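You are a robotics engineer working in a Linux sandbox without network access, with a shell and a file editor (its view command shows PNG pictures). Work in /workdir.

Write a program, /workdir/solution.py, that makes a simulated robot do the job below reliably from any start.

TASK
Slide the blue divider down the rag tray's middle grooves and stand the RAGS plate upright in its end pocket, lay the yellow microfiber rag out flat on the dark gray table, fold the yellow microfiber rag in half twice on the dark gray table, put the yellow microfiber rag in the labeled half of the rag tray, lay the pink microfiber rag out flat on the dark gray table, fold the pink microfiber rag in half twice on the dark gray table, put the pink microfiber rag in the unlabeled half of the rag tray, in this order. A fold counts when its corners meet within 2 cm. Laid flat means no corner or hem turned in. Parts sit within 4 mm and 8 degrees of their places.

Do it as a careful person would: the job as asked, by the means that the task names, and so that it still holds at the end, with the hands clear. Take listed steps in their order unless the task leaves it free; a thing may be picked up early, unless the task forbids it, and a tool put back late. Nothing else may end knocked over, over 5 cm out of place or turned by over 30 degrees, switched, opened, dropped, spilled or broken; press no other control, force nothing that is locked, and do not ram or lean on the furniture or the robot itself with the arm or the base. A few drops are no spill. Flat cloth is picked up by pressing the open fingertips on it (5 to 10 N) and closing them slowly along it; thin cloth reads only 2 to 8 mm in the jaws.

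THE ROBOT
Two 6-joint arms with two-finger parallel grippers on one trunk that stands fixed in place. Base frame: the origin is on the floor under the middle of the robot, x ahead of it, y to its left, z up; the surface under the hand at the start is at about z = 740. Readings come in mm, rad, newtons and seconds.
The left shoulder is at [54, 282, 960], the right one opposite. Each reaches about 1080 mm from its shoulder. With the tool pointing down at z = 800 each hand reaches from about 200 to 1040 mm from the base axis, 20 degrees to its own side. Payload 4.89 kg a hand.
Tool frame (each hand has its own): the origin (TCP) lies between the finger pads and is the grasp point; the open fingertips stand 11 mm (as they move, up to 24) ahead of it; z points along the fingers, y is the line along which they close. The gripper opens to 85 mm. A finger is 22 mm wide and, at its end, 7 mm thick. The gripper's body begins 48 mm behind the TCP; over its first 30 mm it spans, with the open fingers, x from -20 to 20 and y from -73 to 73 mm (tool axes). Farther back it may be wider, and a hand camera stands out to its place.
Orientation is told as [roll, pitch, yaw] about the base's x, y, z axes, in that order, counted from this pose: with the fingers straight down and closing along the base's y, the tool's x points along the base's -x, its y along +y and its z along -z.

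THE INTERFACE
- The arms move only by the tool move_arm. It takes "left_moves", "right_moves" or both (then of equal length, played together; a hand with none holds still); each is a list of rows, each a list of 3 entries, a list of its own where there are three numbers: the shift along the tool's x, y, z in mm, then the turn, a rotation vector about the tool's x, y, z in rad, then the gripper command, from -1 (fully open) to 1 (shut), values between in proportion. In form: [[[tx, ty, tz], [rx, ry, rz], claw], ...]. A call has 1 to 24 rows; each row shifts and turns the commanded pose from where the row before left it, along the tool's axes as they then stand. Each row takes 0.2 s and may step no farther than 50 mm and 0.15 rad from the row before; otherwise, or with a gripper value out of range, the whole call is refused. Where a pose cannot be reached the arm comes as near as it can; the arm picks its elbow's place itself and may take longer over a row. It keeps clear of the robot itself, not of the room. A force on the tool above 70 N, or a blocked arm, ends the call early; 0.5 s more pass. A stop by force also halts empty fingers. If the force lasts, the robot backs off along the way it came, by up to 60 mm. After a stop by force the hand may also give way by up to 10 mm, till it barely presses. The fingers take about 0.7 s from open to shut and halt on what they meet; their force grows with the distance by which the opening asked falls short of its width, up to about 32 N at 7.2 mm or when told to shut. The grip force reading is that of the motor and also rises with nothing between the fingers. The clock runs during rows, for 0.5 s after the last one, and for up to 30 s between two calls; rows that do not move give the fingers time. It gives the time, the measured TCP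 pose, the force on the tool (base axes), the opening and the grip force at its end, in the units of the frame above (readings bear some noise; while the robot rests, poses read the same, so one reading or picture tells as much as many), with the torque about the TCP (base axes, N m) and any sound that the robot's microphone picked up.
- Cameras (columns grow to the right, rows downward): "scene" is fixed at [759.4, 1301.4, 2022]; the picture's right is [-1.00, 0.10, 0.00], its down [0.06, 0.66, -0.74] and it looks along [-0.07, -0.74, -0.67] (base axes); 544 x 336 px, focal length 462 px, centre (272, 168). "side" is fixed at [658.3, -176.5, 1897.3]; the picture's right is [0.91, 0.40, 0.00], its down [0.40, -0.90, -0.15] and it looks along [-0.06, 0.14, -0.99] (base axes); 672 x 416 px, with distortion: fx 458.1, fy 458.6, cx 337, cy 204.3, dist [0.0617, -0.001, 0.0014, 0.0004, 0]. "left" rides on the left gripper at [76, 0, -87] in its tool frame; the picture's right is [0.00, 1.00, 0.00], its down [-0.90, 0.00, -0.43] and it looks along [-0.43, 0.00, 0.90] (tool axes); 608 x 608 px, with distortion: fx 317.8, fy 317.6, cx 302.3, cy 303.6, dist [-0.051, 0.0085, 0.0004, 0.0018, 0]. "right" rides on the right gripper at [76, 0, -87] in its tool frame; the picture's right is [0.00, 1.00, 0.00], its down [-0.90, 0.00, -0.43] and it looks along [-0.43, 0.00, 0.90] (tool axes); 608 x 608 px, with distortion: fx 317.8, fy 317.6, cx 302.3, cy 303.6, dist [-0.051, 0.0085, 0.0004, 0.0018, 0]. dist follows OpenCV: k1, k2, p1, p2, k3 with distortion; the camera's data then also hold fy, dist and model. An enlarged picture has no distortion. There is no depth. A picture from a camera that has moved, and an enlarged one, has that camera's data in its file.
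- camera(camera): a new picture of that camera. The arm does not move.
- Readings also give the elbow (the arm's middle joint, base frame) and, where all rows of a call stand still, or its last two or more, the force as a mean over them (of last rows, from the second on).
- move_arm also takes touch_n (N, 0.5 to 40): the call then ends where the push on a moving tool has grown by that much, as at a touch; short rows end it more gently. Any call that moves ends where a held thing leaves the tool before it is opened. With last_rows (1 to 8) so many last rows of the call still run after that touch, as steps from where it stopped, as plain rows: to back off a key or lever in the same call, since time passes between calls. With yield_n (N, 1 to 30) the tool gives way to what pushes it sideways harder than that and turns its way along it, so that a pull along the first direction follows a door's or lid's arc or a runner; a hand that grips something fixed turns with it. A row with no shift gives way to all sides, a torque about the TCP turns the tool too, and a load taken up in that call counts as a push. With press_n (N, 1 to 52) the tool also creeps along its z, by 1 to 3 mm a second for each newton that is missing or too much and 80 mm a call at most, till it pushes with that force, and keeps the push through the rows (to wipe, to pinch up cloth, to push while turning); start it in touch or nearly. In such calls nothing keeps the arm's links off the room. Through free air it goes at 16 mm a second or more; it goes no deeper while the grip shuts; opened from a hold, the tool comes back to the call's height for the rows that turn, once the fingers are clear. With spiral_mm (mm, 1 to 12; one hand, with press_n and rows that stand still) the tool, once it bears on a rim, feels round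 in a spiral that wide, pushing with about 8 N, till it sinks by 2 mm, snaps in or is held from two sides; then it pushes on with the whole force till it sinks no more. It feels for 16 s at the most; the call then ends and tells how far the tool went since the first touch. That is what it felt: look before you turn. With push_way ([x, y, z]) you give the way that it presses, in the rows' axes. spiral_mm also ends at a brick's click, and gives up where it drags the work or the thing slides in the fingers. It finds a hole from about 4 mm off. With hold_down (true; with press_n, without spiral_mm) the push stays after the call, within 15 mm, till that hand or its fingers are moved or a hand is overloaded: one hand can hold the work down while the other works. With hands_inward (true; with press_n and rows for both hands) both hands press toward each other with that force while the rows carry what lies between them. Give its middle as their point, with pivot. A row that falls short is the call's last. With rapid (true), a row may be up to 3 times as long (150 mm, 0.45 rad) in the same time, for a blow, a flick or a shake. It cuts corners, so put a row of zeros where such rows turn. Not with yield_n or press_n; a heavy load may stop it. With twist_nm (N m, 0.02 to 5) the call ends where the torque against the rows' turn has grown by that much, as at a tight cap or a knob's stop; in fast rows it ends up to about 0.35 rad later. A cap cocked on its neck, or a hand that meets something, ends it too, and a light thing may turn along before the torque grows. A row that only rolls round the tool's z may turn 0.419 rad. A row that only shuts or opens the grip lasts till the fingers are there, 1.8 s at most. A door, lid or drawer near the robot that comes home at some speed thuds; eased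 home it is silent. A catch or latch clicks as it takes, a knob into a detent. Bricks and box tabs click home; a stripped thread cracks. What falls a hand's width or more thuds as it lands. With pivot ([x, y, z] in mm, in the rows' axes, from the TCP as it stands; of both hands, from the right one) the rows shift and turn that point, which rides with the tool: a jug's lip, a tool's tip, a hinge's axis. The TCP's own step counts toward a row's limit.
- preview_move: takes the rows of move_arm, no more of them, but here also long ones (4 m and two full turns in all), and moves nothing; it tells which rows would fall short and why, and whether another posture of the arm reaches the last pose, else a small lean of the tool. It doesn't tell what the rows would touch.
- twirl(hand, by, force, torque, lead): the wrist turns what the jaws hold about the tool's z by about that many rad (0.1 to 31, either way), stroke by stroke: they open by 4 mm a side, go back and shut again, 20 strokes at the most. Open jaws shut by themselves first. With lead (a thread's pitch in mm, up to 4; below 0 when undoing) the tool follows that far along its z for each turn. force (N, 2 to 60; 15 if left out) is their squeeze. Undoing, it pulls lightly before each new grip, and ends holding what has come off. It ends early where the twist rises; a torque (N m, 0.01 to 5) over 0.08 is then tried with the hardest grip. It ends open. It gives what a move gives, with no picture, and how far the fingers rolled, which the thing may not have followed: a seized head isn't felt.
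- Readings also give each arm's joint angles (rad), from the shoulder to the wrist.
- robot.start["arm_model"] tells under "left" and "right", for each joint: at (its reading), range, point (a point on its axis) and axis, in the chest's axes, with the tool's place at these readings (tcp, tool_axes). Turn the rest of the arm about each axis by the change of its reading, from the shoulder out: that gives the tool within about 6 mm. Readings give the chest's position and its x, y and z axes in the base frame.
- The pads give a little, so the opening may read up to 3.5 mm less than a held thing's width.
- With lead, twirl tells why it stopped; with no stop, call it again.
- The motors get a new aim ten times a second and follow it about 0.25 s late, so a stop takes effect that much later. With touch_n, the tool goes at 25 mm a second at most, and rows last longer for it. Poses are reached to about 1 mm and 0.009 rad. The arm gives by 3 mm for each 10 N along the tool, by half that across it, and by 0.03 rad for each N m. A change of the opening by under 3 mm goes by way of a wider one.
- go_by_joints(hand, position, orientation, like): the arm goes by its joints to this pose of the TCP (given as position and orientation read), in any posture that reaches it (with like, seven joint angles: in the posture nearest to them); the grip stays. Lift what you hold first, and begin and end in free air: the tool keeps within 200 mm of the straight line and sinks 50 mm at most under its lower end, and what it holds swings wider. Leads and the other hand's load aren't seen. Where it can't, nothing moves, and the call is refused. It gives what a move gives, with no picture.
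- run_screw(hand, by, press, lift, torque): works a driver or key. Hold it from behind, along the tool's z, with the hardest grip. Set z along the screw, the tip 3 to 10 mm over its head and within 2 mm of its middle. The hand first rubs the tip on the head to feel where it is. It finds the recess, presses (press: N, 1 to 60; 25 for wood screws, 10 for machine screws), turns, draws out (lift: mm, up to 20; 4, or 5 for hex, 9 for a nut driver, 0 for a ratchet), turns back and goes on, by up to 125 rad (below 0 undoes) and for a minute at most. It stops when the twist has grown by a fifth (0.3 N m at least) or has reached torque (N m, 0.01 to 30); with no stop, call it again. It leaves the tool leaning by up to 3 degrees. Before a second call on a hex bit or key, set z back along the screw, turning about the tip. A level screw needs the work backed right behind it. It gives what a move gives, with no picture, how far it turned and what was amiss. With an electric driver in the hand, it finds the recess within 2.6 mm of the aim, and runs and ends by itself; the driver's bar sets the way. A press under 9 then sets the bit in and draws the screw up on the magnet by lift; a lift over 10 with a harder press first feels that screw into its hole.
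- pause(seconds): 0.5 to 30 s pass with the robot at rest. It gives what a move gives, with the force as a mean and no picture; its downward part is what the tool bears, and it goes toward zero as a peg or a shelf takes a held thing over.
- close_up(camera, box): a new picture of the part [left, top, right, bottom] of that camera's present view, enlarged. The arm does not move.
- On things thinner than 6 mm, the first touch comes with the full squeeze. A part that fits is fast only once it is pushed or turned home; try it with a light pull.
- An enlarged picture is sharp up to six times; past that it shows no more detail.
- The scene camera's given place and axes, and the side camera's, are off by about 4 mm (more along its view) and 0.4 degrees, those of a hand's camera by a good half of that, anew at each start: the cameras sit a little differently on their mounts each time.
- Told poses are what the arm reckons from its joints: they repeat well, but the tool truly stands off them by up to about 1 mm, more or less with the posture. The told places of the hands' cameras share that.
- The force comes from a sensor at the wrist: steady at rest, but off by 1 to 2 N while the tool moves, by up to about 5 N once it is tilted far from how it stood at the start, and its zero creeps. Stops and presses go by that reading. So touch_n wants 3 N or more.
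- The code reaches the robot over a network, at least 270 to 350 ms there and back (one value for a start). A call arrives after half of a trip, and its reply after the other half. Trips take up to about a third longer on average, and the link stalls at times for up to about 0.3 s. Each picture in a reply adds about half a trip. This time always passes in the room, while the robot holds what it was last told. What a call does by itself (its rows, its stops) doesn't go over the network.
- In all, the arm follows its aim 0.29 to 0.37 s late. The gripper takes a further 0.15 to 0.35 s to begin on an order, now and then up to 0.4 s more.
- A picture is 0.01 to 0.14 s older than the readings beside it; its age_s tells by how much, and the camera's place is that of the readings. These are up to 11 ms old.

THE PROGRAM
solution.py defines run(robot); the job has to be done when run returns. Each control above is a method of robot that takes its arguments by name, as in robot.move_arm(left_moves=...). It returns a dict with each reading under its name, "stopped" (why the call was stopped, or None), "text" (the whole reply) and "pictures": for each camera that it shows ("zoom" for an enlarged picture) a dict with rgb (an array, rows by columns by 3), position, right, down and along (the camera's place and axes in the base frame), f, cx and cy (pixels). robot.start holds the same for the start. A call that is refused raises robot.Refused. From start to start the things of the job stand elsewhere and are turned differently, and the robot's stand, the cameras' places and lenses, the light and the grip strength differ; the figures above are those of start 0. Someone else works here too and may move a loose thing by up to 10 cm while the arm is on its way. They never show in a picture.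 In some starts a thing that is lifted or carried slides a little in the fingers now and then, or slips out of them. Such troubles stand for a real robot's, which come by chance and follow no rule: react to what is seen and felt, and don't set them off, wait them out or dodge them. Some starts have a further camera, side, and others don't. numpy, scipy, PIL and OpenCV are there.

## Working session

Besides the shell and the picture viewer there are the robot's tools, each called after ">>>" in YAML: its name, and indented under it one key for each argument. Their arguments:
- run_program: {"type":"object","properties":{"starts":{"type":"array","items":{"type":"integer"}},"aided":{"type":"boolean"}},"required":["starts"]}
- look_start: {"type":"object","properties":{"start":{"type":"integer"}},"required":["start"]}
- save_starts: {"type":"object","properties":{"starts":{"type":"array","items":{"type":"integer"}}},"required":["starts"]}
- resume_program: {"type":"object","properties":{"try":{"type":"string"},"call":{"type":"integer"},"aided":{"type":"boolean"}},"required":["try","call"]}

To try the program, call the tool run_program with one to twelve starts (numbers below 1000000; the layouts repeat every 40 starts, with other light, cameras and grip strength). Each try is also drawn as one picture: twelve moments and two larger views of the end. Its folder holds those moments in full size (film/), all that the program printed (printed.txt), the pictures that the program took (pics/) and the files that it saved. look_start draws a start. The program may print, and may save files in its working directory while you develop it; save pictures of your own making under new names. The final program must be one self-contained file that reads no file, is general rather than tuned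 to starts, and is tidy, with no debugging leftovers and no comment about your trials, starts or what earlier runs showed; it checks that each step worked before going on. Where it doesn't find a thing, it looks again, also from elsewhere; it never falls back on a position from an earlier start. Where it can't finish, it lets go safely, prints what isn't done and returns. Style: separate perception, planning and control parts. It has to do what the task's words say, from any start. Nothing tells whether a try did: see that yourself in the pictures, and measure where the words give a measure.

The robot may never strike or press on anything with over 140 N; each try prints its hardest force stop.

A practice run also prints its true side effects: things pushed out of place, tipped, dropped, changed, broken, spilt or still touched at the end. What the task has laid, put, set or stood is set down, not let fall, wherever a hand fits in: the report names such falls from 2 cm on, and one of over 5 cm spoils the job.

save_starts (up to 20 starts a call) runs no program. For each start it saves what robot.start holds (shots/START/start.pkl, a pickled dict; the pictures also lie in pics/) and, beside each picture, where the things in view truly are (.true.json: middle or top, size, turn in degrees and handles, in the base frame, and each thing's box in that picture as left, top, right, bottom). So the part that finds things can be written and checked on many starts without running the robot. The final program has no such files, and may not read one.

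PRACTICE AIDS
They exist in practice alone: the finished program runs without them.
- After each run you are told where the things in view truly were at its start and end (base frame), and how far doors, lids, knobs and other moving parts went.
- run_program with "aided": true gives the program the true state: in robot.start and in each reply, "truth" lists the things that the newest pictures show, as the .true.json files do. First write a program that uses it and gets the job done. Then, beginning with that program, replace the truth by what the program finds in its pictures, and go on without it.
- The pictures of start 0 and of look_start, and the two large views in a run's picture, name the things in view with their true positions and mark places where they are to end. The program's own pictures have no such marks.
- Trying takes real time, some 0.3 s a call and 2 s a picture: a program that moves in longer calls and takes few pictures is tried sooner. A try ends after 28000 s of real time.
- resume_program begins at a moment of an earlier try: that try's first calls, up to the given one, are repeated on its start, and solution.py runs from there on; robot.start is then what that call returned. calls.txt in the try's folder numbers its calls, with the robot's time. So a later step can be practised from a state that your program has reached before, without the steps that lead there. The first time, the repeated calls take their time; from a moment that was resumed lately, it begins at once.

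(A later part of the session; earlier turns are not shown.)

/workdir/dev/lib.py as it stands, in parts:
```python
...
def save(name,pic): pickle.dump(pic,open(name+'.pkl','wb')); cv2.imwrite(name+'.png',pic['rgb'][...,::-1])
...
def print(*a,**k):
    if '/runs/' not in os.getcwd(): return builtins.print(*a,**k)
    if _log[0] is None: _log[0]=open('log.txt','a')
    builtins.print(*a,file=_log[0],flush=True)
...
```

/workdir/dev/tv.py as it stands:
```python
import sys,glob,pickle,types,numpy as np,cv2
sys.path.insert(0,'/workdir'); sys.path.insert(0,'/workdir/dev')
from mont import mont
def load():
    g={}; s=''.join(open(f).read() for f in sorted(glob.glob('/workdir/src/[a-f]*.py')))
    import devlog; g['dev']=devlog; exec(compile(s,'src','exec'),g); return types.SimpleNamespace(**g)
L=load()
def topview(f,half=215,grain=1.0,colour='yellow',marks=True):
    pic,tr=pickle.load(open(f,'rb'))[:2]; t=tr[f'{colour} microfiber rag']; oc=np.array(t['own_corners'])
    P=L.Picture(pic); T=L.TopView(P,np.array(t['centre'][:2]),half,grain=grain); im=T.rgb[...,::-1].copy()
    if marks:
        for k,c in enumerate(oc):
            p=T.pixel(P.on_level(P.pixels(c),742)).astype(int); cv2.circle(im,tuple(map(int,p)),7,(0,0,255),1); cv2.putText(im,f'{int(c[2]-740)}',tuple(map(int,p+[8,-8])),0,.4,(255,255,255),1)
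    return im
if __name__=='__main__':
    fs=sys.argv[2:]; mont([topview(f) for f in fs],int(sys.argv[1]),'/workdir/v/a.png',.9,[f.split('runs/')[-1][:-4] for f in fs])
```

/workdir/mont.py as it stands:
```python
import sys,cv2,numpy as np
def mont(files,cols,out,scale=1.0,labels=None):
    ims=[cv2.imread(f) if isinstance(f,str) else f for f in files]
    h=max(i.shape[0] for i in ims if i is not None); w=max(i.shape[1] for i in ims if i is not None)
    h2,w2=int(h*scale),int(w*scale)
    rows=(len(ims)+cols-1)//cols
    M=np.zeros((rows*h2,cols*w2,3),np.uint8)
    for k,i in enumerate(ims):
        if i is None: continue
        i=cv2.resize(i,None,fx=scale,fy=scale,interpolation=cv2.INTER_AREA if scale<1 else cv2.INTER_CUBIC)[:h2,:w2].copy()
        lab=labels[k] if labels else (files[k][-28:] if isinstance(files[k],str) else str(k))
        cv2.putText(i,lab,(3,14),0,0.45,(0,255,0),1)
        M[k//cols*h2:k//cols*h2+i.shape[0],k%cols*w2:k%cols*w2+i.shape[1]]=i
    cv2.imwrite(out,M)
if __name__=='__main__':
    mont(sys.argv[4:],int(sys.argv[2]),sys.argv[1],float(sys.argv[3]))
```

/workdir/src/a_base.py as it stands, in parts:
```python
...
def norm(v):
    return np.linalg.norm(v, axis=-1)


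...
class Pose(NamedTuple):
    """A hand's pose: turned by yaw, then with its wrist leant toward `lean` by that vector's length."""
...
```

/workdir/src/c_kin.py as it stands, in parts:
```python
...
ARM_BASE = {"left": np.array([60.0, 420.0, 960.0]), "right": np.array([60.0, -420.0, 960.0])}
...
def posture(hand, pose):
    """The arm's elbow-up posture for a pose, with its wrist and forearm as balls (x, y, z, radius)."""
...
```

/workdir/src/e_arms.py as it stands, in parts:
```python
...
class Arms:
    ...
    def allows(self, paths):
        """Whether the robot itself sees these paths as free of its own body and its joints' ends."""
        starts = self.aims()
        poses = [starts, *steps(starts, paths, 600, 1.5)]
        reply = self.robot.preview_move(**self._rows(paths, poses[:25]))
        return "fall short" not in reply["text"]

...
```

View /workdir/v/a.png

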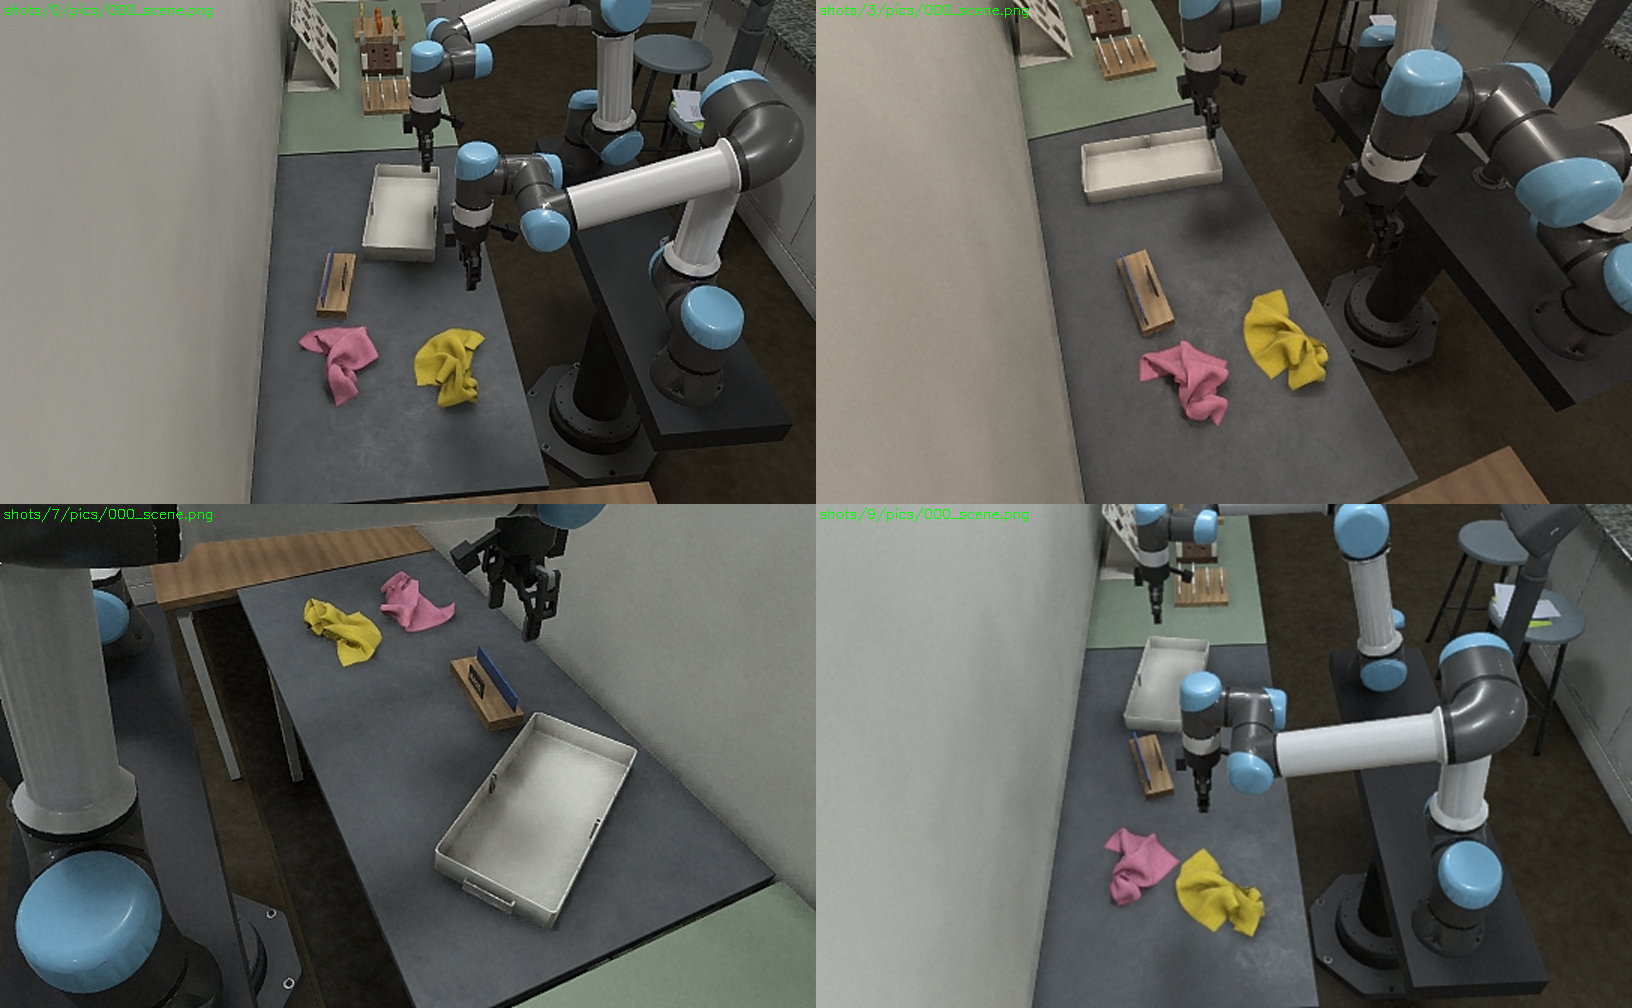

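```bash
cd /workdir && cat > tmp/fit.py <<'EOF'
import sys; sys.path.insert(0,'/workdir/dev')
from tv import *
import collections,re
D=[d for k in range(4) for d in pickle.load(open(f'/workdir/runs/025_start{k}/probe.pkl','rb'))]
print(collections.Counter(re.sub(r'[\d.]+','#',d[-1].replace('left','H').replace('right','H'))[:150] for d in D).most_common(8))
rows=[]
for h,p,lam,az,xy,n,t in D:
    p=L.Pose(*p); a=L.posture(h,p); ok='fall short' not in t; body='body' in t
    cr=L.norm(a.links[1,:2]-L.ARM_BASE[h][:2])
    rows.append((ok,body,lam,az,cr,abs(a.roll),*a.links[0,:3],*a.links[1,:3],*a.links[3,:3],*p.point))
R=np.array(rows,float); np.save('/workdir/tmp/probe.npy',R)
sel=(R[:,4]>200)&(R[:,5]<2.95)
im=np.full((500,1000,3),255,np.uint8)
for r in R[sel]:
    c=(0,160,0) if r[0] else ((0,0,255) if r[1] else (255,0,0))
    cv2.circle(im,(int(r[6]*1.2),int((1010-r[8])*1.6)),4,c,-1); cv2.circle(im,(500+int(r[9]*1.2),int((1110-r[11])*1.2)),4,c,-1)
for x in range(0,400,50): cv2.putText(im,str(x),(int(x*1.2),495),0,.4,0,1); cv2.putText(im,str(x),(500+int(x*1.2),495),0,.4,0,1)
for z in range(700,1110,50): cv2.putText(im,str(z),(0,int((1010-z)*1.6)),0,.4,0,1); cv2.putText(im,str(z),(500,int((1110-z)*1.2)),0,.4,0,1)
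cv2.imwrite('/workdir/v/a.png',im)
print('cramped ok',sorted(R[(R[:,0]==1),4].astype(int))[:12])
EOF
python3 tmp/fit.py
```

```text
[('every row is in reach', 189), ("H hand would fall short: row # (row #: the arm would meet the robot's body; short by # mm and # rad; no clear posture reaches the last pose from here;", 164), ('H hand would fall short: row # (row #: joint # at its end (# is at the shoulder); short by # mm and # rad; no clear posture reaches the last pose from', 26), ('H hand would fall short: row # (row #: joint # at its end (# is at the shoulder); short by # mm and # rad; another posture of the arm reaches the last', 19), ("H hand would fall short: row # (row #: the arm would meet the robot's body; short by # mm and # rad; another posture of the arm reaches the last pose)", 18), ("H hand would fall short: row # (row #: the arm would meet the robot's body; short by # mm and # rad; no clear posture reaches the last pose from here)", 10), ('H hand would fall short: row #, # (row #: joint # at its end (# is at the shoulder); short by # mm and # rad; no clear posture reaches the last pose f', 7), ('H hand would fall short: row # (row #: the arm would meet the other arm; short by # mm and # rad; no clear posture reaches the last pose from here; it', 2)]
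cramped ok [np.int64(197), np.int64(199), np.int64(213), np.int64(214), np.int64(215), np.int64(219), np.int64(220), np.int64(220), np.int64(226), np.int64(227), np.int64(229), np.int64(229)]
```

View /workdir/v/a.png

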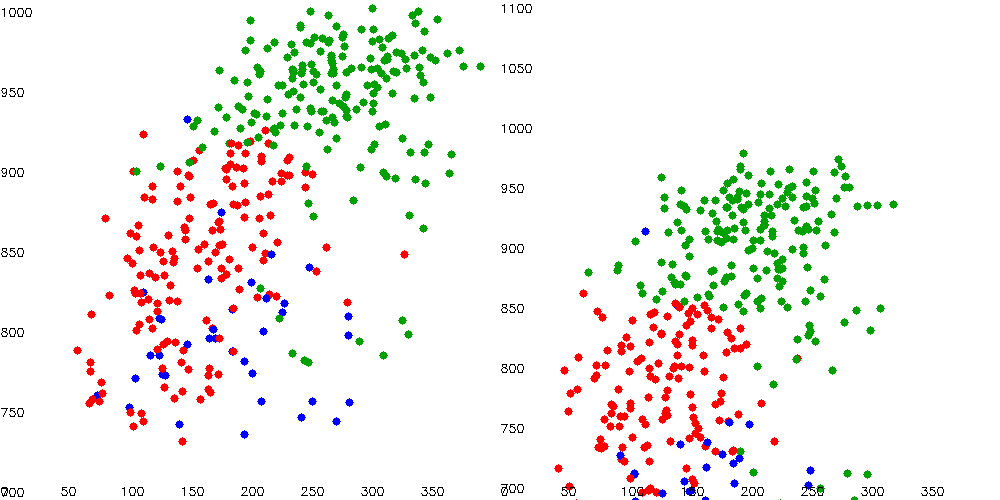

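```bash
cd /workdir; ls; ls src dev; wc -l src/*.py dev/*.py; cat src/a_base.py
```

```text
build.py
dev
mont.py
pics
runs
shots
solution.py
src
start0
summ.py
tmp
v
dev:
__pycache__
devlog.py
exp.py
fake.py
head.py
lib.py
t1.py
t_c.py
t_fold.py
t_k.py
t_p2.py
t_pr.py
tv.py

src:
a_base.py
b1_pictures.py
b2_rags.py
c_kin.py
d1_cloth_plan.py
e_arms.py
f1_cloth_ctl.py
  140 src/a_base.py
   77 src/b1_pictures.py
   41 src/b2_rags.py
  133 src/c_kin.py
  158 src/d1_cloth_plan.py
   87 src/e_arms.py
   66 src/f1_cloth_ctl.py
   49 dev/devlog.py
  136 dev/exp.py
   23 dev/fake.py
   14 dev/head.py
  136 dev/lib.py
    4 dev/t1.py
   36 dev/t_c.py
   58 dev/t_fold.py
   56 dev/t_k.py
   24 dev/t_p2.py
   25 dev/t_pr.py
   16 dev/tv.py
 1279 total
"""Fits the rag tray's divider and plate, then flattens, folds and stows two rags.

Parts of this file: geometry, perception, planning, control, the job.
Lengths are in mm, angles in rad and forces in N, all in the robot's base frame.
"""
import itertools
import re
from typing import NamedTuple

import cv2
import numpy as np
from scipy import ndimage, optimize
from scipy.spatial.transform import Rotation

TABLE_Z = 740.0
HANDS = ("left", "right")
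SIDE = {"left": 1, "right": -1}


class Trouble(Exception):
    """A step did not go as planned."""


# ---------------------------------------------------------------- geometry

UP = np.array([0.0, 0.0, 1.0])
AHEAD = np.array([1.0, 0.0])
LEFT = np.array([0.0, 1.0])
UPRIGHT = np.zeros(2)
TOOL_DOWN = np.diag([-1.0, 1.0, -1.0])


def norm(v):
    return np.linalg.norm(v, axis=-1)


def unit(v):
    v = np.asarray(v, float)
    return v / np.maximum(norm(v), 1e-9)[..., None]


def across(v):
    """The level vector v, turned by a quarter turn to the left."""
    return np.stack([-v[..., 1], v[..., 0]], -1)


def heading(v):
    return np.arctan2(v[..., 1], v[..., 0])


def direction(angle):
    return np.stack([np.cos(angle), np.sin(angle)], -1)


def wrap(angle):
    return (angle + np.pi) % (2 * np.pi) - np.pi


def at_height(xy, z):
    xy = np.asarray(xy, float)[..., :2]
    return np.concatenate([xy, np.broadcast_to(z, xy.shape[:-1])[..., None]], -1)


def turn(rotation_vector):
    return cv2.Rodrigues(np.asarray(rotation_vector, float))[0]


def rectangle(middle, angle, length, width):
    along = direction(angle)
    signs = np.array([[1, 1], [-1, 1], [-1, -1], [1, -1]]) / 2
    return middle[:2] + signs @ np.array([along * length, across(along) * width])


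def hull(points):
    return cv2.convexHull(np.asarray(points, np.float32))[:, 0].astype(float)


def gap_between(first, second):
    """The widest straight gap between two convex polygons; below zero where they overlap."""
    normals = unit(across(np.vstack([np.roll(p, 1, 0) - p for p in (first, second)])))
    a, b = first @ normals.T, second @ normals.T
    return np.maximum(b.min(0) - a.max(0), a.min(0) - b.max(0)).max()


def tip_reach(opening):
    """How far the fingertips stand ahead of the TCP at this opening."""
    return np.sqrt(57.3 ** 2 - (opening / 2 - 5.5) ** 2) - 32.8


class Pose(NamedTuple):
    """A hand's pose: turned by yaw, then with its wrist leant toward `lean` by that vector's length."""
    point: np.ndarray
    yaw: float = 0.0
    lean: np.ndarray = UPRIGHT
    opening: float = 85.0
    rows: int = 1

    @property
    def axes(self):
        return turn(at_height(across(self.lean), 0)) @ turn(UP * self.yaw) @ TOOL_DOWN

    @property
    def tips(self):
        return self.point + self.axes[:, 2] * tip_reach(self.opening)

    def but(self, **changes):
        return self._replace(**{"rows": 1, **changes})

    def raised(self, by):
        return self.but(point=self.point + UP * by)

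    def above(self, z):
        return self.raised(max(0.0, z - self.point[2]))

    def toward(self, other, share):
        return Pose(*(a + (b - a) * share for a, b in zip(self[:4], other[:4])))


def yaw_and_lean(axes):
    lean = -unit(axes[:2, 2]) * np.arctan2(norm(axes[:2, 2]), -axes[2, 2])
    return heading((turn(at_height(across(lean), 0)).T @ axes @ TOOL_DOWN)[:, 0]), lean


def tipped(yaw, lean, more):
    """Yaw and lean of a hand that is leant once more."""
    new_yaw, new_lean = yaw_and_lean(turn(at_height(across(more), 0)) @ Pose(None, yaw, lean).axes)
    return yaw + wrap(new_yaw - yaw), new_lean


def tips_at(xy, height, yaw, lean=UPRIGHT, opening=0.0, rows=1):
    """The pose with the fingertips' middle over xy and their lowest edge at this height over the table."""
    axes = Pose(None, yaw, lean).axes
    sag = 11 * abs(axes[2, 0]) + (opening / 2 + 7) * abs(axes[2, 1])
    point = at_height(xy, TABLE_Z + height + sag) - axes[:, 2] * tip_reach(opening)
    return Pose(point, yaw, lean, opening, rows)


def closing_along(way):
    """The yaw at which the fingers close along this way; half a turn more does so too."""
    return heading(way) - np.pi / 2
```

```bash
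cd /workdir; cat src/b1_pictures.py src/b2_rags.py src/c_kin.py
```

```text
# ---------------------------------------------------------------- perception: pictures

class Picture:
    """A picture with its camera's model."""

    def __init__(self, data):
        self.rgb = np.ascontiguousarray(data["rgb"])
        self.eye = np.array(data["position"], float)
        self.axes = unit([data["right"], data["down"], data["along"]])
        self.focal = np.array([data["f"], data.get("fy", data["f"])], float)
        self.centre = np.array([data["cx"], data["cy"]], float)
        self.dist = np.array(data.get("dist", np.zeros(5)), float)
        self.size = np.array(self.rgb.shape[1::-1])

    def _distorted(self, flat):
        k1, k2, p1, p2, k3 = self.dist
        x, y = flat[..., 0], flat[..., 1]
        r = np.minimum(x * x + y * y, 3)
        gain = 1 + r * (k1 + r * (k2 + r * k3))
        return np.stack([x * gain + 2 * p1 * x * y + p2 * (r + 2 * x * x),
                         y * gain + p1 * (r + 2 * y * y) + 2 * p2 * x * y], -1)

    def pixels(self, points):
        seen = (np.asarray(points, float) - self.eye) @ self.axes.T
        return self.centre + self.focal * self._distorted(seen[..., :2] / np.maximum(seen[..., 2:], 1e-3))

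    def rays(self, pixels):
        flat = wanted = (np.asarray(pixels, float) - self.centre) / self.focal
        for _ in range(6):
            flat = flat + wanted - self._distorted(flat)
        return at_height(flat, 1.0) @ self.axes

    def on_level(self, pixels, z):
        rays = self.rays(pixels)
        return self.eye[:2] + rays[..., :2] * ((z - self.eye[2]) / rays[..., 2:])

    def colours(self, points, image=None):
        pixels = self.pixels(points).astype(np.float32)
        return cv2.remap(self.rgb if image is None else image, pixels[..., 0], pixels[..., 1], cv2.INTER_LINEAR)

    def box_round(self, points):
        pixels = self.pixels(points)
        half = min(np.ptp(pixels, axis=0).max(), self.size.min()) / 2
        middle = np.clip((pixels.min(0) + pixels.max(0)) / 2, half, self.size - half)
        return [*(middle - half), *(middle + half)]


class TopView:
    """A picture redrawn as a map of one level, with +x up and +y to the left."""

    def __init__(self, picture, middle, half, z=TABLE_Z + 2, grain=1.0):
        self.middle, self.grain = np.array(middle[:2], float), grain
        self.half = np.ceil(np.broadcast_to(half, 2) / grain)
        rows, columns = np.mgrid[:2 * self.half[0], :2 * self.half[1]]
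        self.points = self.world(np.stack([columns, rows], -1))
        self.rgb = picture.colours(at_height(self.points, z))

    def world(self, pixels):
        return self.middle - (np.asarray(pixels, float)[..., ::-1] - self.half) * self.grain

    def pixel(self, points):
        return (self.half - (np.asarray(points, float)[..., :2] - self.middle) / self.grain)[..., ::-1]


def colour_mask(rgb, colour):
    r, g, b = np.moveaxis(cv2.GaussianBlur(rgb, (0, 0), 0.7).astype(np.float32) + 4, -1, 0)
    if colour == "yellow":
        return (b < 0.56 * g) & (g > 0.78 * r) & (g < 1.2 * r) & (g > 30)
    return (g < 0.78 * r) & (b > 1.02 * g) & (r > 40)


def largest_outline(mask):
    closed = cv2.morphologyEx(mask.astype(np.uint8), cv2.MORPH_CLOSE, np.ones((3, 3)))
    contours, _ = cv2.findContours(closed, cv2.RETR_EXTERNAL, cv2.CHAIN_APPROX_NONE)
    return max(contours, key=cv2.contourArea)[:, 0] if contours else None


# ---------------------------------------------------------------- perception: rags

RAG_SIDE = 294.0


class RagView:
    """A rag as a hand's camera sees it from above."""

    def __init__(self, picture, colour, middle):
        self.picture, self.colour = picture, colour
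        self.top = TopView(picture, middle, 330)
        pixels = largest_outline(colour_mask(self.top.rgb, colour))
        if pixels is None or cv2.contourArea(pixels) < 4000:
            raise Trouble(f"the {colour} rag is not in view")
        self.outline = self.top.world(pixels)
        self.area = cv2.contourArea(pixels)
        self.middle = (self.outline.min(0) + self.outline.max(0)) / 2

    def frame(self):
        """Where the outline's four sides meet: near right, far right, far left, near left."""
        corners = cv2.boxPoints(cv2.minAreaRect(self.outline.astype(np.float32))).astype(float)
        for _ in range(2):
            lines = []
            for a, b in zip(np.roll(corners, 1, 0), corners):
                along = unit(b - a)
                share = (self.outline - a) @ along / norm(b - a)
                near = (abs(share - 0.5) < 0.35) & (abs((self.outline - a) @ across(along)) < 40)
                points = self.outline[near] if near.sum() > 20 else np.array([a, b])
                dx, dy, x, y = cv2.fitLine(points.astype(np.float32), cv2.DIST_L1, 0, 0.01, 0.01).ravel()
                lines.append([-dy, dx, dy * x - dx * y])
            meets = np.cross(lines, np.roll(lines, -1, 0))
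            if abs(meets[:, 2]).min() > 0.5:
                corners = meets[:, :2] / meets[:, 2:]
        corners = corners[np.argsort(heading(corners - corners.mean(0)))]
        return np.roll(corners, -np.argmin(corners @ [1, 1]), 0)

    def missing(self, corners):
        """How far the outline stays from each of these corners."""
        return norm(self.outline - corners[:, None]).min(1)


# ---------------------------------------------------------------- planning: the arms

ARM_BASE = {"left": np.array([60.0, 420.0, 960.0]), "right": np.array([60.0, -420.0, 960.0])}
UPPER_ARM, FOREARM = 425.0, 392.0
WRIST_RANGE = 2.98


class Posture(NamedTuple):
    spare_reach: float
    swivel: float
    roll: float
    links: np.ndarray


def posture(hand, pose):
    """The arm's elbow-up posture for a pose, with its wrist and forearm as balls (x, y, z, radius)."""
    mirror = np.array([1.0, -SIDE[hand], 1.0])
    axes = pose.axes
    tool_x, tool_z = mirror * axes[:, 0], mirror * axes[:, 2]
    wrist = mirror * (pose.point - ARM_BASE[hand]) - 242 * tool_z
    swivel = heading(wrist) - np.arcsin(min(1.0, 134 / norm(wrist[:2])))
    out = np.array([np.cos(swivel), np.sin(swivel), 0.0])
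    inward = np.array([-out[1], out[0], 0.0])
    link = unit(np.cross(tool_z, inward))
    joint = wrist - 100 * link
    span = np.hypot(joint @ out, joint[2])
    bend = np.arccos(np.clip((UPPER_ARM ** 2 + span ** 2 - FOREARM ** 2) / (2 * UPPER_ARM * span), -1, 1))
    rise = np.arctan2(joint[2], joint @ out) + bend
    elbow = UPPER_ARM * (np.cos(rise) * out + np.sin(rise) * UP)
    forearm = np.linspace(joint - 127 * inward, elbow, 5)
    balls = ARM_BASE[hand] + mirror * np.vstack([wrist, joint, joint - 64 * inward, forearm])
    roll = np.arctan2(-tool_x @ np.cross(tool_z, link), -tool_x @ link)
    return Posture(UPPER_ARM + FOREARM - span, swivel, roll, np.column_stack([balls, np.full(len(balls), 62.0)]))


def hand_balls(pose):
    """The gripper and its camera as balls (x, y, z, radius)."""
    half = pose.opening / 2
    balls = np.array([[0, s * y, z, r] for s in (1, -1) for y, z, r in (
        (half + 3, tip_reach(pose.opening) - 12, 12), (half + 12, -20, 17), (34 + 0.4 * half, -60, 24))]
        + [[0, 0, -100, 44], [0, 0, -150, 48], [0, 0, -195, 50], [76, 0, -95, 34]], float)
    balls[:, :3] = pose.point + balls[:, :3] @ pose.axes.T
    return balls


def clearance(poses):
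    """The gap between the two arms."""
    a, b = (np.vstack([hand_balls(poses[h]), posture(h, poses[h]).links]) for h in HANDS)
    return (norm(a[:, None, :3] - b[None, :, :3]) - a[:, None, 3] - b[None, :, 3]).min()


def unwound(hand, pose):
    """The same pose with the yaw that the wrist reaches without passing its stop."""
    arm = posture(hand, pose)
    yaw = SIDE[hand] * (arm.roll - arm.swivel)
    return pose._replace(yaw=yaw + wrap(pose.yaw - yaw))


def within_reach(hand, pose):
    arm = posture(hand, pose)
    cramped = norm(arm.links[1, :2] - ARM_BASE[hand][:2]) < 195 and arm.links[1, 2] < 1200
    return arm.spare_reach > 14 and abs(arm.roll) < WRIST_RANGE and not cramped


def reaching(hand, make, sideways=None, most=0.75):
    """make(lean) with the least lean toward the arm's base that brings it in reach.

    With sideways, the wrist leans only along that line."""
    way = unit(ARM_BASE[hand][:2] - make(UPRIGHT).point[:2])
    if sideways is not None:
        way = sideways * np.sign(sideways @ way)
    for amount in np.arange(0, most, 0.05):
        pose = make(way * amount)
        if posture(hand, pose).spare_reach > 20:
            break
    return pose


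def steps(starts, paths, length=45.0, angle=0.135):
    """Cuts paths (hand: poses, played together) into rows of at most this length and angle."""
    now = dict(starts)
    for goals in itertools.zip_longest(*paths.values()):
        goals = {h: now[h].but() if g is None else unwound(h, g) for h, g in zip(paths, goals)}
        count = int(np.ceil(max(
            max(g.rows, norm(g.point - now[h].point) / length,
                np.hypot(g.yaw - now[h].yaw, norm(g.lean - now[h].lean)) / angle)
            for h, g in goals.items())))
        for row in range(1, count + 1):
            yield {**now, **{h: now[h].toward(g, row / count) for h, g in goals.items()}}
        now.update(goals)


def passable(starts, paths, gap=8.0):
    """Whether the arms reach all along these paths and keep clear of each other."""
    if not all(within_reach(h, pose) for h, path in paths.items() for pose in path):
        return False
    gap = min(gap, clearance(starts) - 1)
    return all(clearance(row) > gap and all(abs(posture(h, row[h]).roll) < WRIST_RANGE + 0.05 for h in paths)
               for row in steps(starts, paths, 60, 0.4))


def untwisted(hand, path):
    """Whether the wrist can follow the path's yaws without a turn the long way round."""
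    return np.ptp([unwound(hand, pose).yaw - pose.yaw for pose in path]) < 0.1


TRAVEL_Z = 860.0


def rest_pose(hand):
    return Pose(np.array([480.0, SIDE[hand] * 430.0, 1000.0]))


def ways_through_air(starts, goals):
    """Paths to the goals, the shortest first: straight, with the hands drawn apart to turn, by way of rest."""
    goals = {h: goals.get(h, starts[h].above(TRAVEL_Z)) for h in HANDS}
    rise = {h: starts[h].above(min(TRAVEL_Z, max(goals[h].point[2], TRAVEL_Z - 30))) for h in HANDS}
    over = {h: goals[h].above(TRAVEL_Z - 30) for h in HANDS}
    yield {h: [rise[h], over[h], goals[h]] for h in HANDS}

    def apart(poses, by):
        way = unit(poses["left"].point[:2] - poses["right"].point[:2])
        return {h: reaching(h, lambda more, h=h: poses[h].above(TRAVEL_Z).but(
            point=poses[h].above(TRAVEL_Z).point + at_height(way * SIDE[h] * by, 0), lean=poses[h].lean + more))
            for h in HANDS}

    for by in (50, 110):
        first, second = apart(rise, by), apart(over, by)
        yield {h: [rise[h], first[h], second[h], over[h], goals[h]] for h in HANDS}
    first, second = apart(rise, 40), apart(over, 40)
    yield {h: [rise[h], first[h], rest_pose(h).but(opening=goals[h].opening), second[h], goals[h]] for h in HANDS}
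```

```bash
cd /workdir; cat src/d1_cloth_plan.py src/e_arms.py src/f1_cloth_ctl.py
```

```text
# ---------------------------------------------------------------- planning: cloth

class Pinch(NamedTuple):
    """Open fingertips set down round `start` and shut along the table to meet at `end`."""
    start: np.ndarray
    end: np.ndarray
    yaw: float
    lean: np.ndarray
    opening: float
    step: float = 0.0

    def pose(self, height, shut=0.0, rows=1):
        """The hand with the fingers shut by this share; the finger that stays put stands `step` higher."""
        opening = self.opening * (1 - shut)
        slant = tipped(self.yaw, self.lean, unit(self.start - self.end) * self.step / (max(opening, 14) + 7))
        return tips_at(self.start + (self.end - self.start) * shut, height, *slant, opening, rows)


def plan_pinch(hand, start, end, yaw, opening, splay=0.0):
    """A pinch that leans, across its closing line only, by splay and as far as the reach asks."""
    sideways = direction(yaw)
    pose = reaching(hand, lambda more: tips_at(start, 70, yaw, sideways * splay + more, opening), sideways)
    return Pinch(start, end, yaw, pose.lean, opening)


def edge_pinch(hand, point, inward, yaw, opening=50.0, splay=0.0, step=0.0):
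    """The inner finger stays on the cloth while the outer one sweeps the edge toward it."""
    start, end = point + inward * (opening / 2 - 3), point + inward * (opening - 3)
    return plan_pinch(hand, start, end, yaw, opening, splay)._replace(step=step)


def held_at(hand, xy, height, yaw, lean=UPRIGHT, opening=0.0, rows=1):
    return reaching(hand, lambda more: tips_at(xy, height, yaw, lean + more, opening, rows))


class Spread(NamedTuple):
    pinches: dict
    hang_yaws: dict
    lay_yaws: dict
    face_down: dict


def plan_spread(starts, corners, spot):
    """Pinches for two corners (hand: point, inward), and the yaws at which they hang and lie untwisted."""
    line = corners["left"][0] - corners["right"][0]
    swing = wrap(np.pi / 2 - heading(line))
    options = {h: [] for h in HANDS}
    for hand, (point, inward) in corners.items():
        face_down = inward @ across(line) < 0
        hanging = np.array([1.0 if face_down else -1.0, -SIDE[hand]])
        twist = swing + wrap(heading(hanging) - heading(inward) - swing)
        for yaw in wrap(closing_along(inward) + np.array([0, np.pi])):
            outward = np.sign(direction(yaw) @ line) * SIDE[hand]
            yaws = yaw + twist, yaw + twist + face_down * SIDE[hand] * np.pi / 2
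            for splay in (0.0, 0.25, 0.5):
                pinch = edge_pinch(hand, point, inward, yaw, splay=splay * outward)
                path = [pinch.pose(5), pinch.pose(70, True), *(
                    held_at(hand, spot + [x, SIDE[hand] * 120], height, y)
                    for x, height, y in ((-130, 320, yaws[0]), (-215, 230, yaws[0]), (130, 6, yaws[1])))]
                if untwisted(hand, path) and all(within_reach(hand, pose) for pose in path):
                    cost = norm(pinch.lean) + 0.1 * (direction(yaws[1])[1] * SIDE[hand] > 0)
                    options[hand].append((cost, pinch, *yaws, face_down))
    for pair in sorted(itertools.product(*options.values()), key=lambda p: p[0][0] + p[1][0]):
        plan = Spread(*(dict(zip(HANDS, column)) for column in list(zip(*pair))[1:]))
        down = {h: [p.pose(5), p.pose(5, True), p.pose(80, True)] for h, p in plan.pinches.items()}
        hang = {h: down[h] + [hang_pose(h, plan, spot, 90)] for h in HANDS}
        first = {h: unwound(h, down[h][0]) for h in HANDS}
        if clearance(first) > 12 and passable(first, hang):
            return plan
    return None


def hang_pose(hand, plan, spot, half_span, rows=1):
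    return held_at(hand, spot + [-130, SIDE[hand] * half_span], 320, plan.hang_yaws[hand], rows=rows)


def lay_path(hand, plan, spot, front, half_span):
    """Lowers the hanging rag before the table and draws it over the edge, which smooths it."""
    y = spot[1] + SIDE[hand] * half_span
    end = spot[0] + np.clip(half_span, 100, 140)
    hang, lay = plan.hang_yaws[hand], plan.lay_yaws[hand]
    return [held_at(hand, [x, y], height, yaw) for x, height, yaw in (
        (front - 40, 305, hang), (front - 40, 225, hang), (front + 100, 115, hang),
        (end - 80, 35, lay), (end, 6, lay))]


def iron_path(hand, corner, inward, start, yaw):
    """One finger pins the rag while the other, held a little higher, wipes outward over the corner."""
    lean = plan_pinch(hand, corner, corner, yaw, 20).lean

    def pose(opening, height, rows=1):
        slant = tipped(yaw, lean, inward * 1.5 / (opening + 7))
        return tips_at(corner + inward * (start + 20 - opening / 2), height, *slant, opening, rows)

    widest = min(84, start + 26)
    return ([pose(20, 60), pose(20, 6)],
            [pose(20, 6, 3), *(pose(w, 6, 2) for w in np.linspace(20, widest, 5)[1:]), pose(widest, 6)],
            [pose(widest, 50)])


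class Fold(NamedTuple):
    pinches: dict
    lift: dict
    lay: dict
    release: dict


def plan_fold(middle, line, half_span, opening, splay, front, y):
    """Both hands pinch up the middle line, let the halves hang and draw them onto the table."""
    fold = Fold({}, {}, {}, {})
    swing = wrap(np.pi / 2 - heading(line))
    hang = RAG_SIDE / 2 - opening / 2
    end = front + 40 + hang
    for hand in HANDS:
        outward = line * SIDE[hand]
        point = middle + outward * half_span
        pinch = fold.pinches[hand] = plan_pinch(hand, point, point, heading(-outward), opening, -splay)
        yaw = pinch.yaw + swing
        lean = LEFT * (pinch.lean @ line)
        side = y + SIDE[hand] * half_span * 1.01

        def pose(x, height, forward=0.0, opening=0.0, rows=1):
            return held_at(hand, [x, side], height, *tipped(yaw, lean, AHEAD * forward), opening, rows)

        fold.lift[hand] = [pinch.pose(hang + 35, True), pose(front + 40, hang + 35)]
        if dev.opt.get('edge',1):  #dev
            fold.lay[hand] = [pose(front - 25, hang + 30), pose(front - 25, hang - 35), pose(front + 45, 0.6 * hang),
                              pose(end - 60, 45, 0.6), pose(end - 25, 18, 0.6), pose(end, 8, 0.6)]
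        else:  #dev
            fold.lay[hand] = [pose(front - 35, hang + 22), pose(front + 50, hang - 15), pose(end - 60, 52, 0.6), pose(end - 25, 20, 0.6), pose(end, 8, 0.6)]  #dev
        fold.release[hand] = [pose(end + 4, 8, 0.6, 22, 3), pose(end + 35, 20, 0.6, 22), pose(end + 40, 70, 0.3, 22)]
    return fold


def tips_pose(xy, height, yaw, lean, opening=0.0, rows=1):
    """The pose with the middle between the fingertips over xy, at this height over the table."""
    pose = Pose(np.zeros(3), yaw, lean, opening, rows)
    return pose._replace(point=at_height(xy, TABLE_Z + height) - pose.tips)


def clamp_path(edge, inward, yaw, lean, overhang, thick):
    """One finger comes up under cloth that juts out over the table's edge; the other comes down on it."""
    def pose(out, height, opening, rows=1):
        return tips_pose(edge + inward * (opening / 2 * np.cos(lean) - out), height + opening / 2 * np.sin(lean),
                         yaw, -inward * lean, opening, rows)

    out = 6 + (overhang - 6) * (1 - np.sin(lean))
    meet = (overhang - 6) * np.cos(lean)
    return [pose(out + 55, 90, 80), pose(out + 55, -meet - 16, 80), pose(out, -meet - 16, 80),
            pose(out, -meet, 72, 2), pose(6, 1, 45, 4), pose(6, 1, thick, 5), pose(6, 1, 0, 2)]


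def slide_path(start, goal, swing, offset, yaw, opening):
    """Fingertips that press on cloth at this offset from its middle, and shift and turn it."""
    return [tips_at(start + (goal - start) * share + turn(UP * swing * share)[:2, :2] @ offset, 8,
                    yaw + swing * share, UPRIGHT, opening) for share in np.linspace(0, 1, 9)]


# ---------------------------------------------------------------- control: the arms

class Arms:
    """Plays paths of poses on the robot and keeps its newest readings."""

    def __init__(self, robot):
        self.robot = robot
        self.reading = robot.start
        self.asked = {h: 0.0 if self.width(h) < 12 else min(85.0, self.width(h)) for h in HANDS}

    def width(self, hand):
        return self.reading[hand + "_gripper_width"]

    def force(self, hand):
        return np.array(self.reading[hand + "_ft_force"])

    def pose(self, hand):
        axes = Rotation.from_euler("xyz", self.reading[hand + "_orientation"]).as_matrix() @ TOOL_DOWN
        point = np.array(self.reading[hand + "_position"], float)
        return unwound(hand, Pose(point, *yaw_and_lean(axes), self.asked[hand]))

    def aim(self, hand):
        """The commanded pose: the measured one, less what the arm gives to a load."""
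        pose, force = self.pose(hand), self.force(hand)
        if norm(force) < 4:
            return pose
        return pose.but(point=pose.point - pose.axes @ ([0.15, 0.15, 0.3] * (force @ pose.axes)))

    def aims(self):
        return {h: self.aim(h) for h in HANDS}

    @staticmethod
    def _rows(hands, poses):
        return {h + "_moves": [
            [((b[h].point - a[h].point) @ a[h].axes).tolist(),
             Rotation.from_matrix(a[h].axes.T @ b[h].axes).as_rotvec().tolist(),
             float(np.clip(1 - b[h].opening / 42.5, -1, 1))] for a, b in zip(poses, poses[1:])] for h in hands}

    def move(self, paths, speed=220, **options):
        """Plays the paths. Returns None if they were played to their ends, else what ended them."""
        rapid = {"rapid": True} if speed > 240 else {}
        starts = self.aims()
        poses = [starts, *steps(starts, paths, speed / 5, 0.33 if rapid else 0.135)]
        for first in range(0, len(poses) - 1, 24):
            part = poses[first:first + 25]
            self.reading = self.robot.move_arm(**self._rows(paths, part), **rapid, **options)
            why = self.reading["stopped"] or "".join(re.findall(r".*out of reach.*", self.reading["text"]))
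            row = re.search(r"row (\d+)", why)
            last = part[min(int(row[1]), len(part) - 1)] if row else part[-1]
            self.asked.update({h: last[h].opening for h in paths})
            dev.moved(self, paths, len(part) - 1, why, options)  #dev
            if why:
                return why
        return None

    def allows(self, paths):
        """Whether the robot itself sees these paths as free of its own body and its joints' ends."""
        starts = self.aims()
        poses = [starts, *steps(starts, paths, 600, 1.5)]
        reply = self.robot.preview_move(**self._rows(paths, poses[:25]))
        return "fall short" not in reply["text"]

    def look(self, camera, box=None):
        if box is None:
            return Picture(self.robot.camera(camera=camera)["pictures"][camera])
        return Picture(self.robot.close_up(camera=camera, box=[int(round(b)) for b in box])["pictures"]["zoom"])

    def must(self, paths, **options):
        why = self.move(paths, **options)
        if why:
            raise Trouble(why)

    def rise(self, hands, by):
        """Lifts empty hands off what they touch."""
        goals = {h: [self.aim(h).raised(by)] for h in hands}
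        if "left the tool" in (self.move(goals) or ""):
            self.move(goals)

    def go(self, goals):
        """Takes empty hands to their goals through free air."""
        starts = self.aims()
        for paths in ways_through_air(starts, goals):
            if passable(starts, paths):
                return self.must(paths, speed=420)
        raise Trouble("no clear way for the arms")


# ---------------------------------------------------------------- control: cloth

def both(paths, pick):
    return {h: pick(path) for h, path in paths.items()}


class ClothWork:
    """The hands' work on a rag."""

    def __init__(self, arms, scene):
        self.arms, self.scene = arms, scene

    def view(self, colour, middle):
        arms = self.arms
        arms.go({"left": held_at("left", middle + [5, 0], 290, 0.0, opening=85),
                 "right": held_at("right", [min(middle[0] - 50, 600), middle[1] - 350], 270, 0.0, opening=85)})
        return RagView(arms.look("left", [100, 0, 505, 405]), colour, middle)

    def pinch(self, pinches, force=9, rows=5):
        arms = self.arms
        arms.go(both(pinches, lambda p: p.pose(70)))
        arms.must(both(pinches, lambda p: [p.pose(6)]))
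        shares = np.linspace(0, 1, rows + 1)[1:]
        arms.must(both(pinches, lambda p: [p.pose(6, rows=4), *(p.pose(6, s) for s in shares)]), press_n=force)

    def spread(self, plan, spot):
        arms = self.arms
        self.pinch(plan.pinches)
        arms.must({h: [p.pose(80, True), hang_pose(h, plan, spot, 90)] for h, p in plan.pinches.items()})
        arms.move({h: [hang_pose(h, plan, spot, 160, rows=12)] for h in HANDS}, touch_n=4)
        half_span = (arms.pose("left").tips[1] - arms.pose("right").tips[1]) / 2 - 4
        dev.note('span', 2 * half_span, plan.face_down)  #dev
        paths = {h: lay_path(h, plan, spot, self.scene.front, half_span) for h in HANDS}
        arms.must(paths, speed=180)
        away = {}
        for hand, path in paths.items():
            last, outward = path[-1], unit([1, SIDE[hand]])
            away[hand] = [tips_at(last.tips[:2] + outward * by, height, last.yaw, last.lean, 24, rows)
                          for by, height, rows in ((12, 6, 3), (12, 6, 1), (26, 30, 1), (26, 70, 1))]
        arms.move(away)

    def iron(self, corners):
        paths = {h: iron_path(h, *job) for h, job in corners.items()}
        self.arms.go(both(paths, lambda p: p[0][0]))
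        self.arms.must(both(paths, lambda p: p[0][1:]))
        self.arms.move(both(paths, lambda p: p[1]), press_n=7)
        self.arms.rise(paths, 50)

    def fold(self, plan, force, rows=12):
        self.pinch(plan.pinches, force, rows)
        dev.snap(self.arms, 'pinch')  #dev
        self.arms.must(plan.lift, speed=150)
        dev.snap(self.arms, 'hang')  #dev
        self.arms.must(plan.lay, speed=110)
        self.arms.move(plan.release)

    def slide(self, paths):
        arms = self.arms
        arms.go(both(paths, lambda p: p[0].raised(60)))
        arms.must(both(paths, lambda p: p[:1]))
        arms.must(both(paths, lambda p: [p[0].but(rows=3)]), press_n=5)
        sunk = {h: arms.aim(h).point[2] - paths[h][0].point[2] for h in paths}
        arms.move({h: [pose.raised(sunk[h]) for pose in path[1:]] for h, path in paths.items()}, speed=70, press_n=5)
        arms.rise(paths, 60)
```

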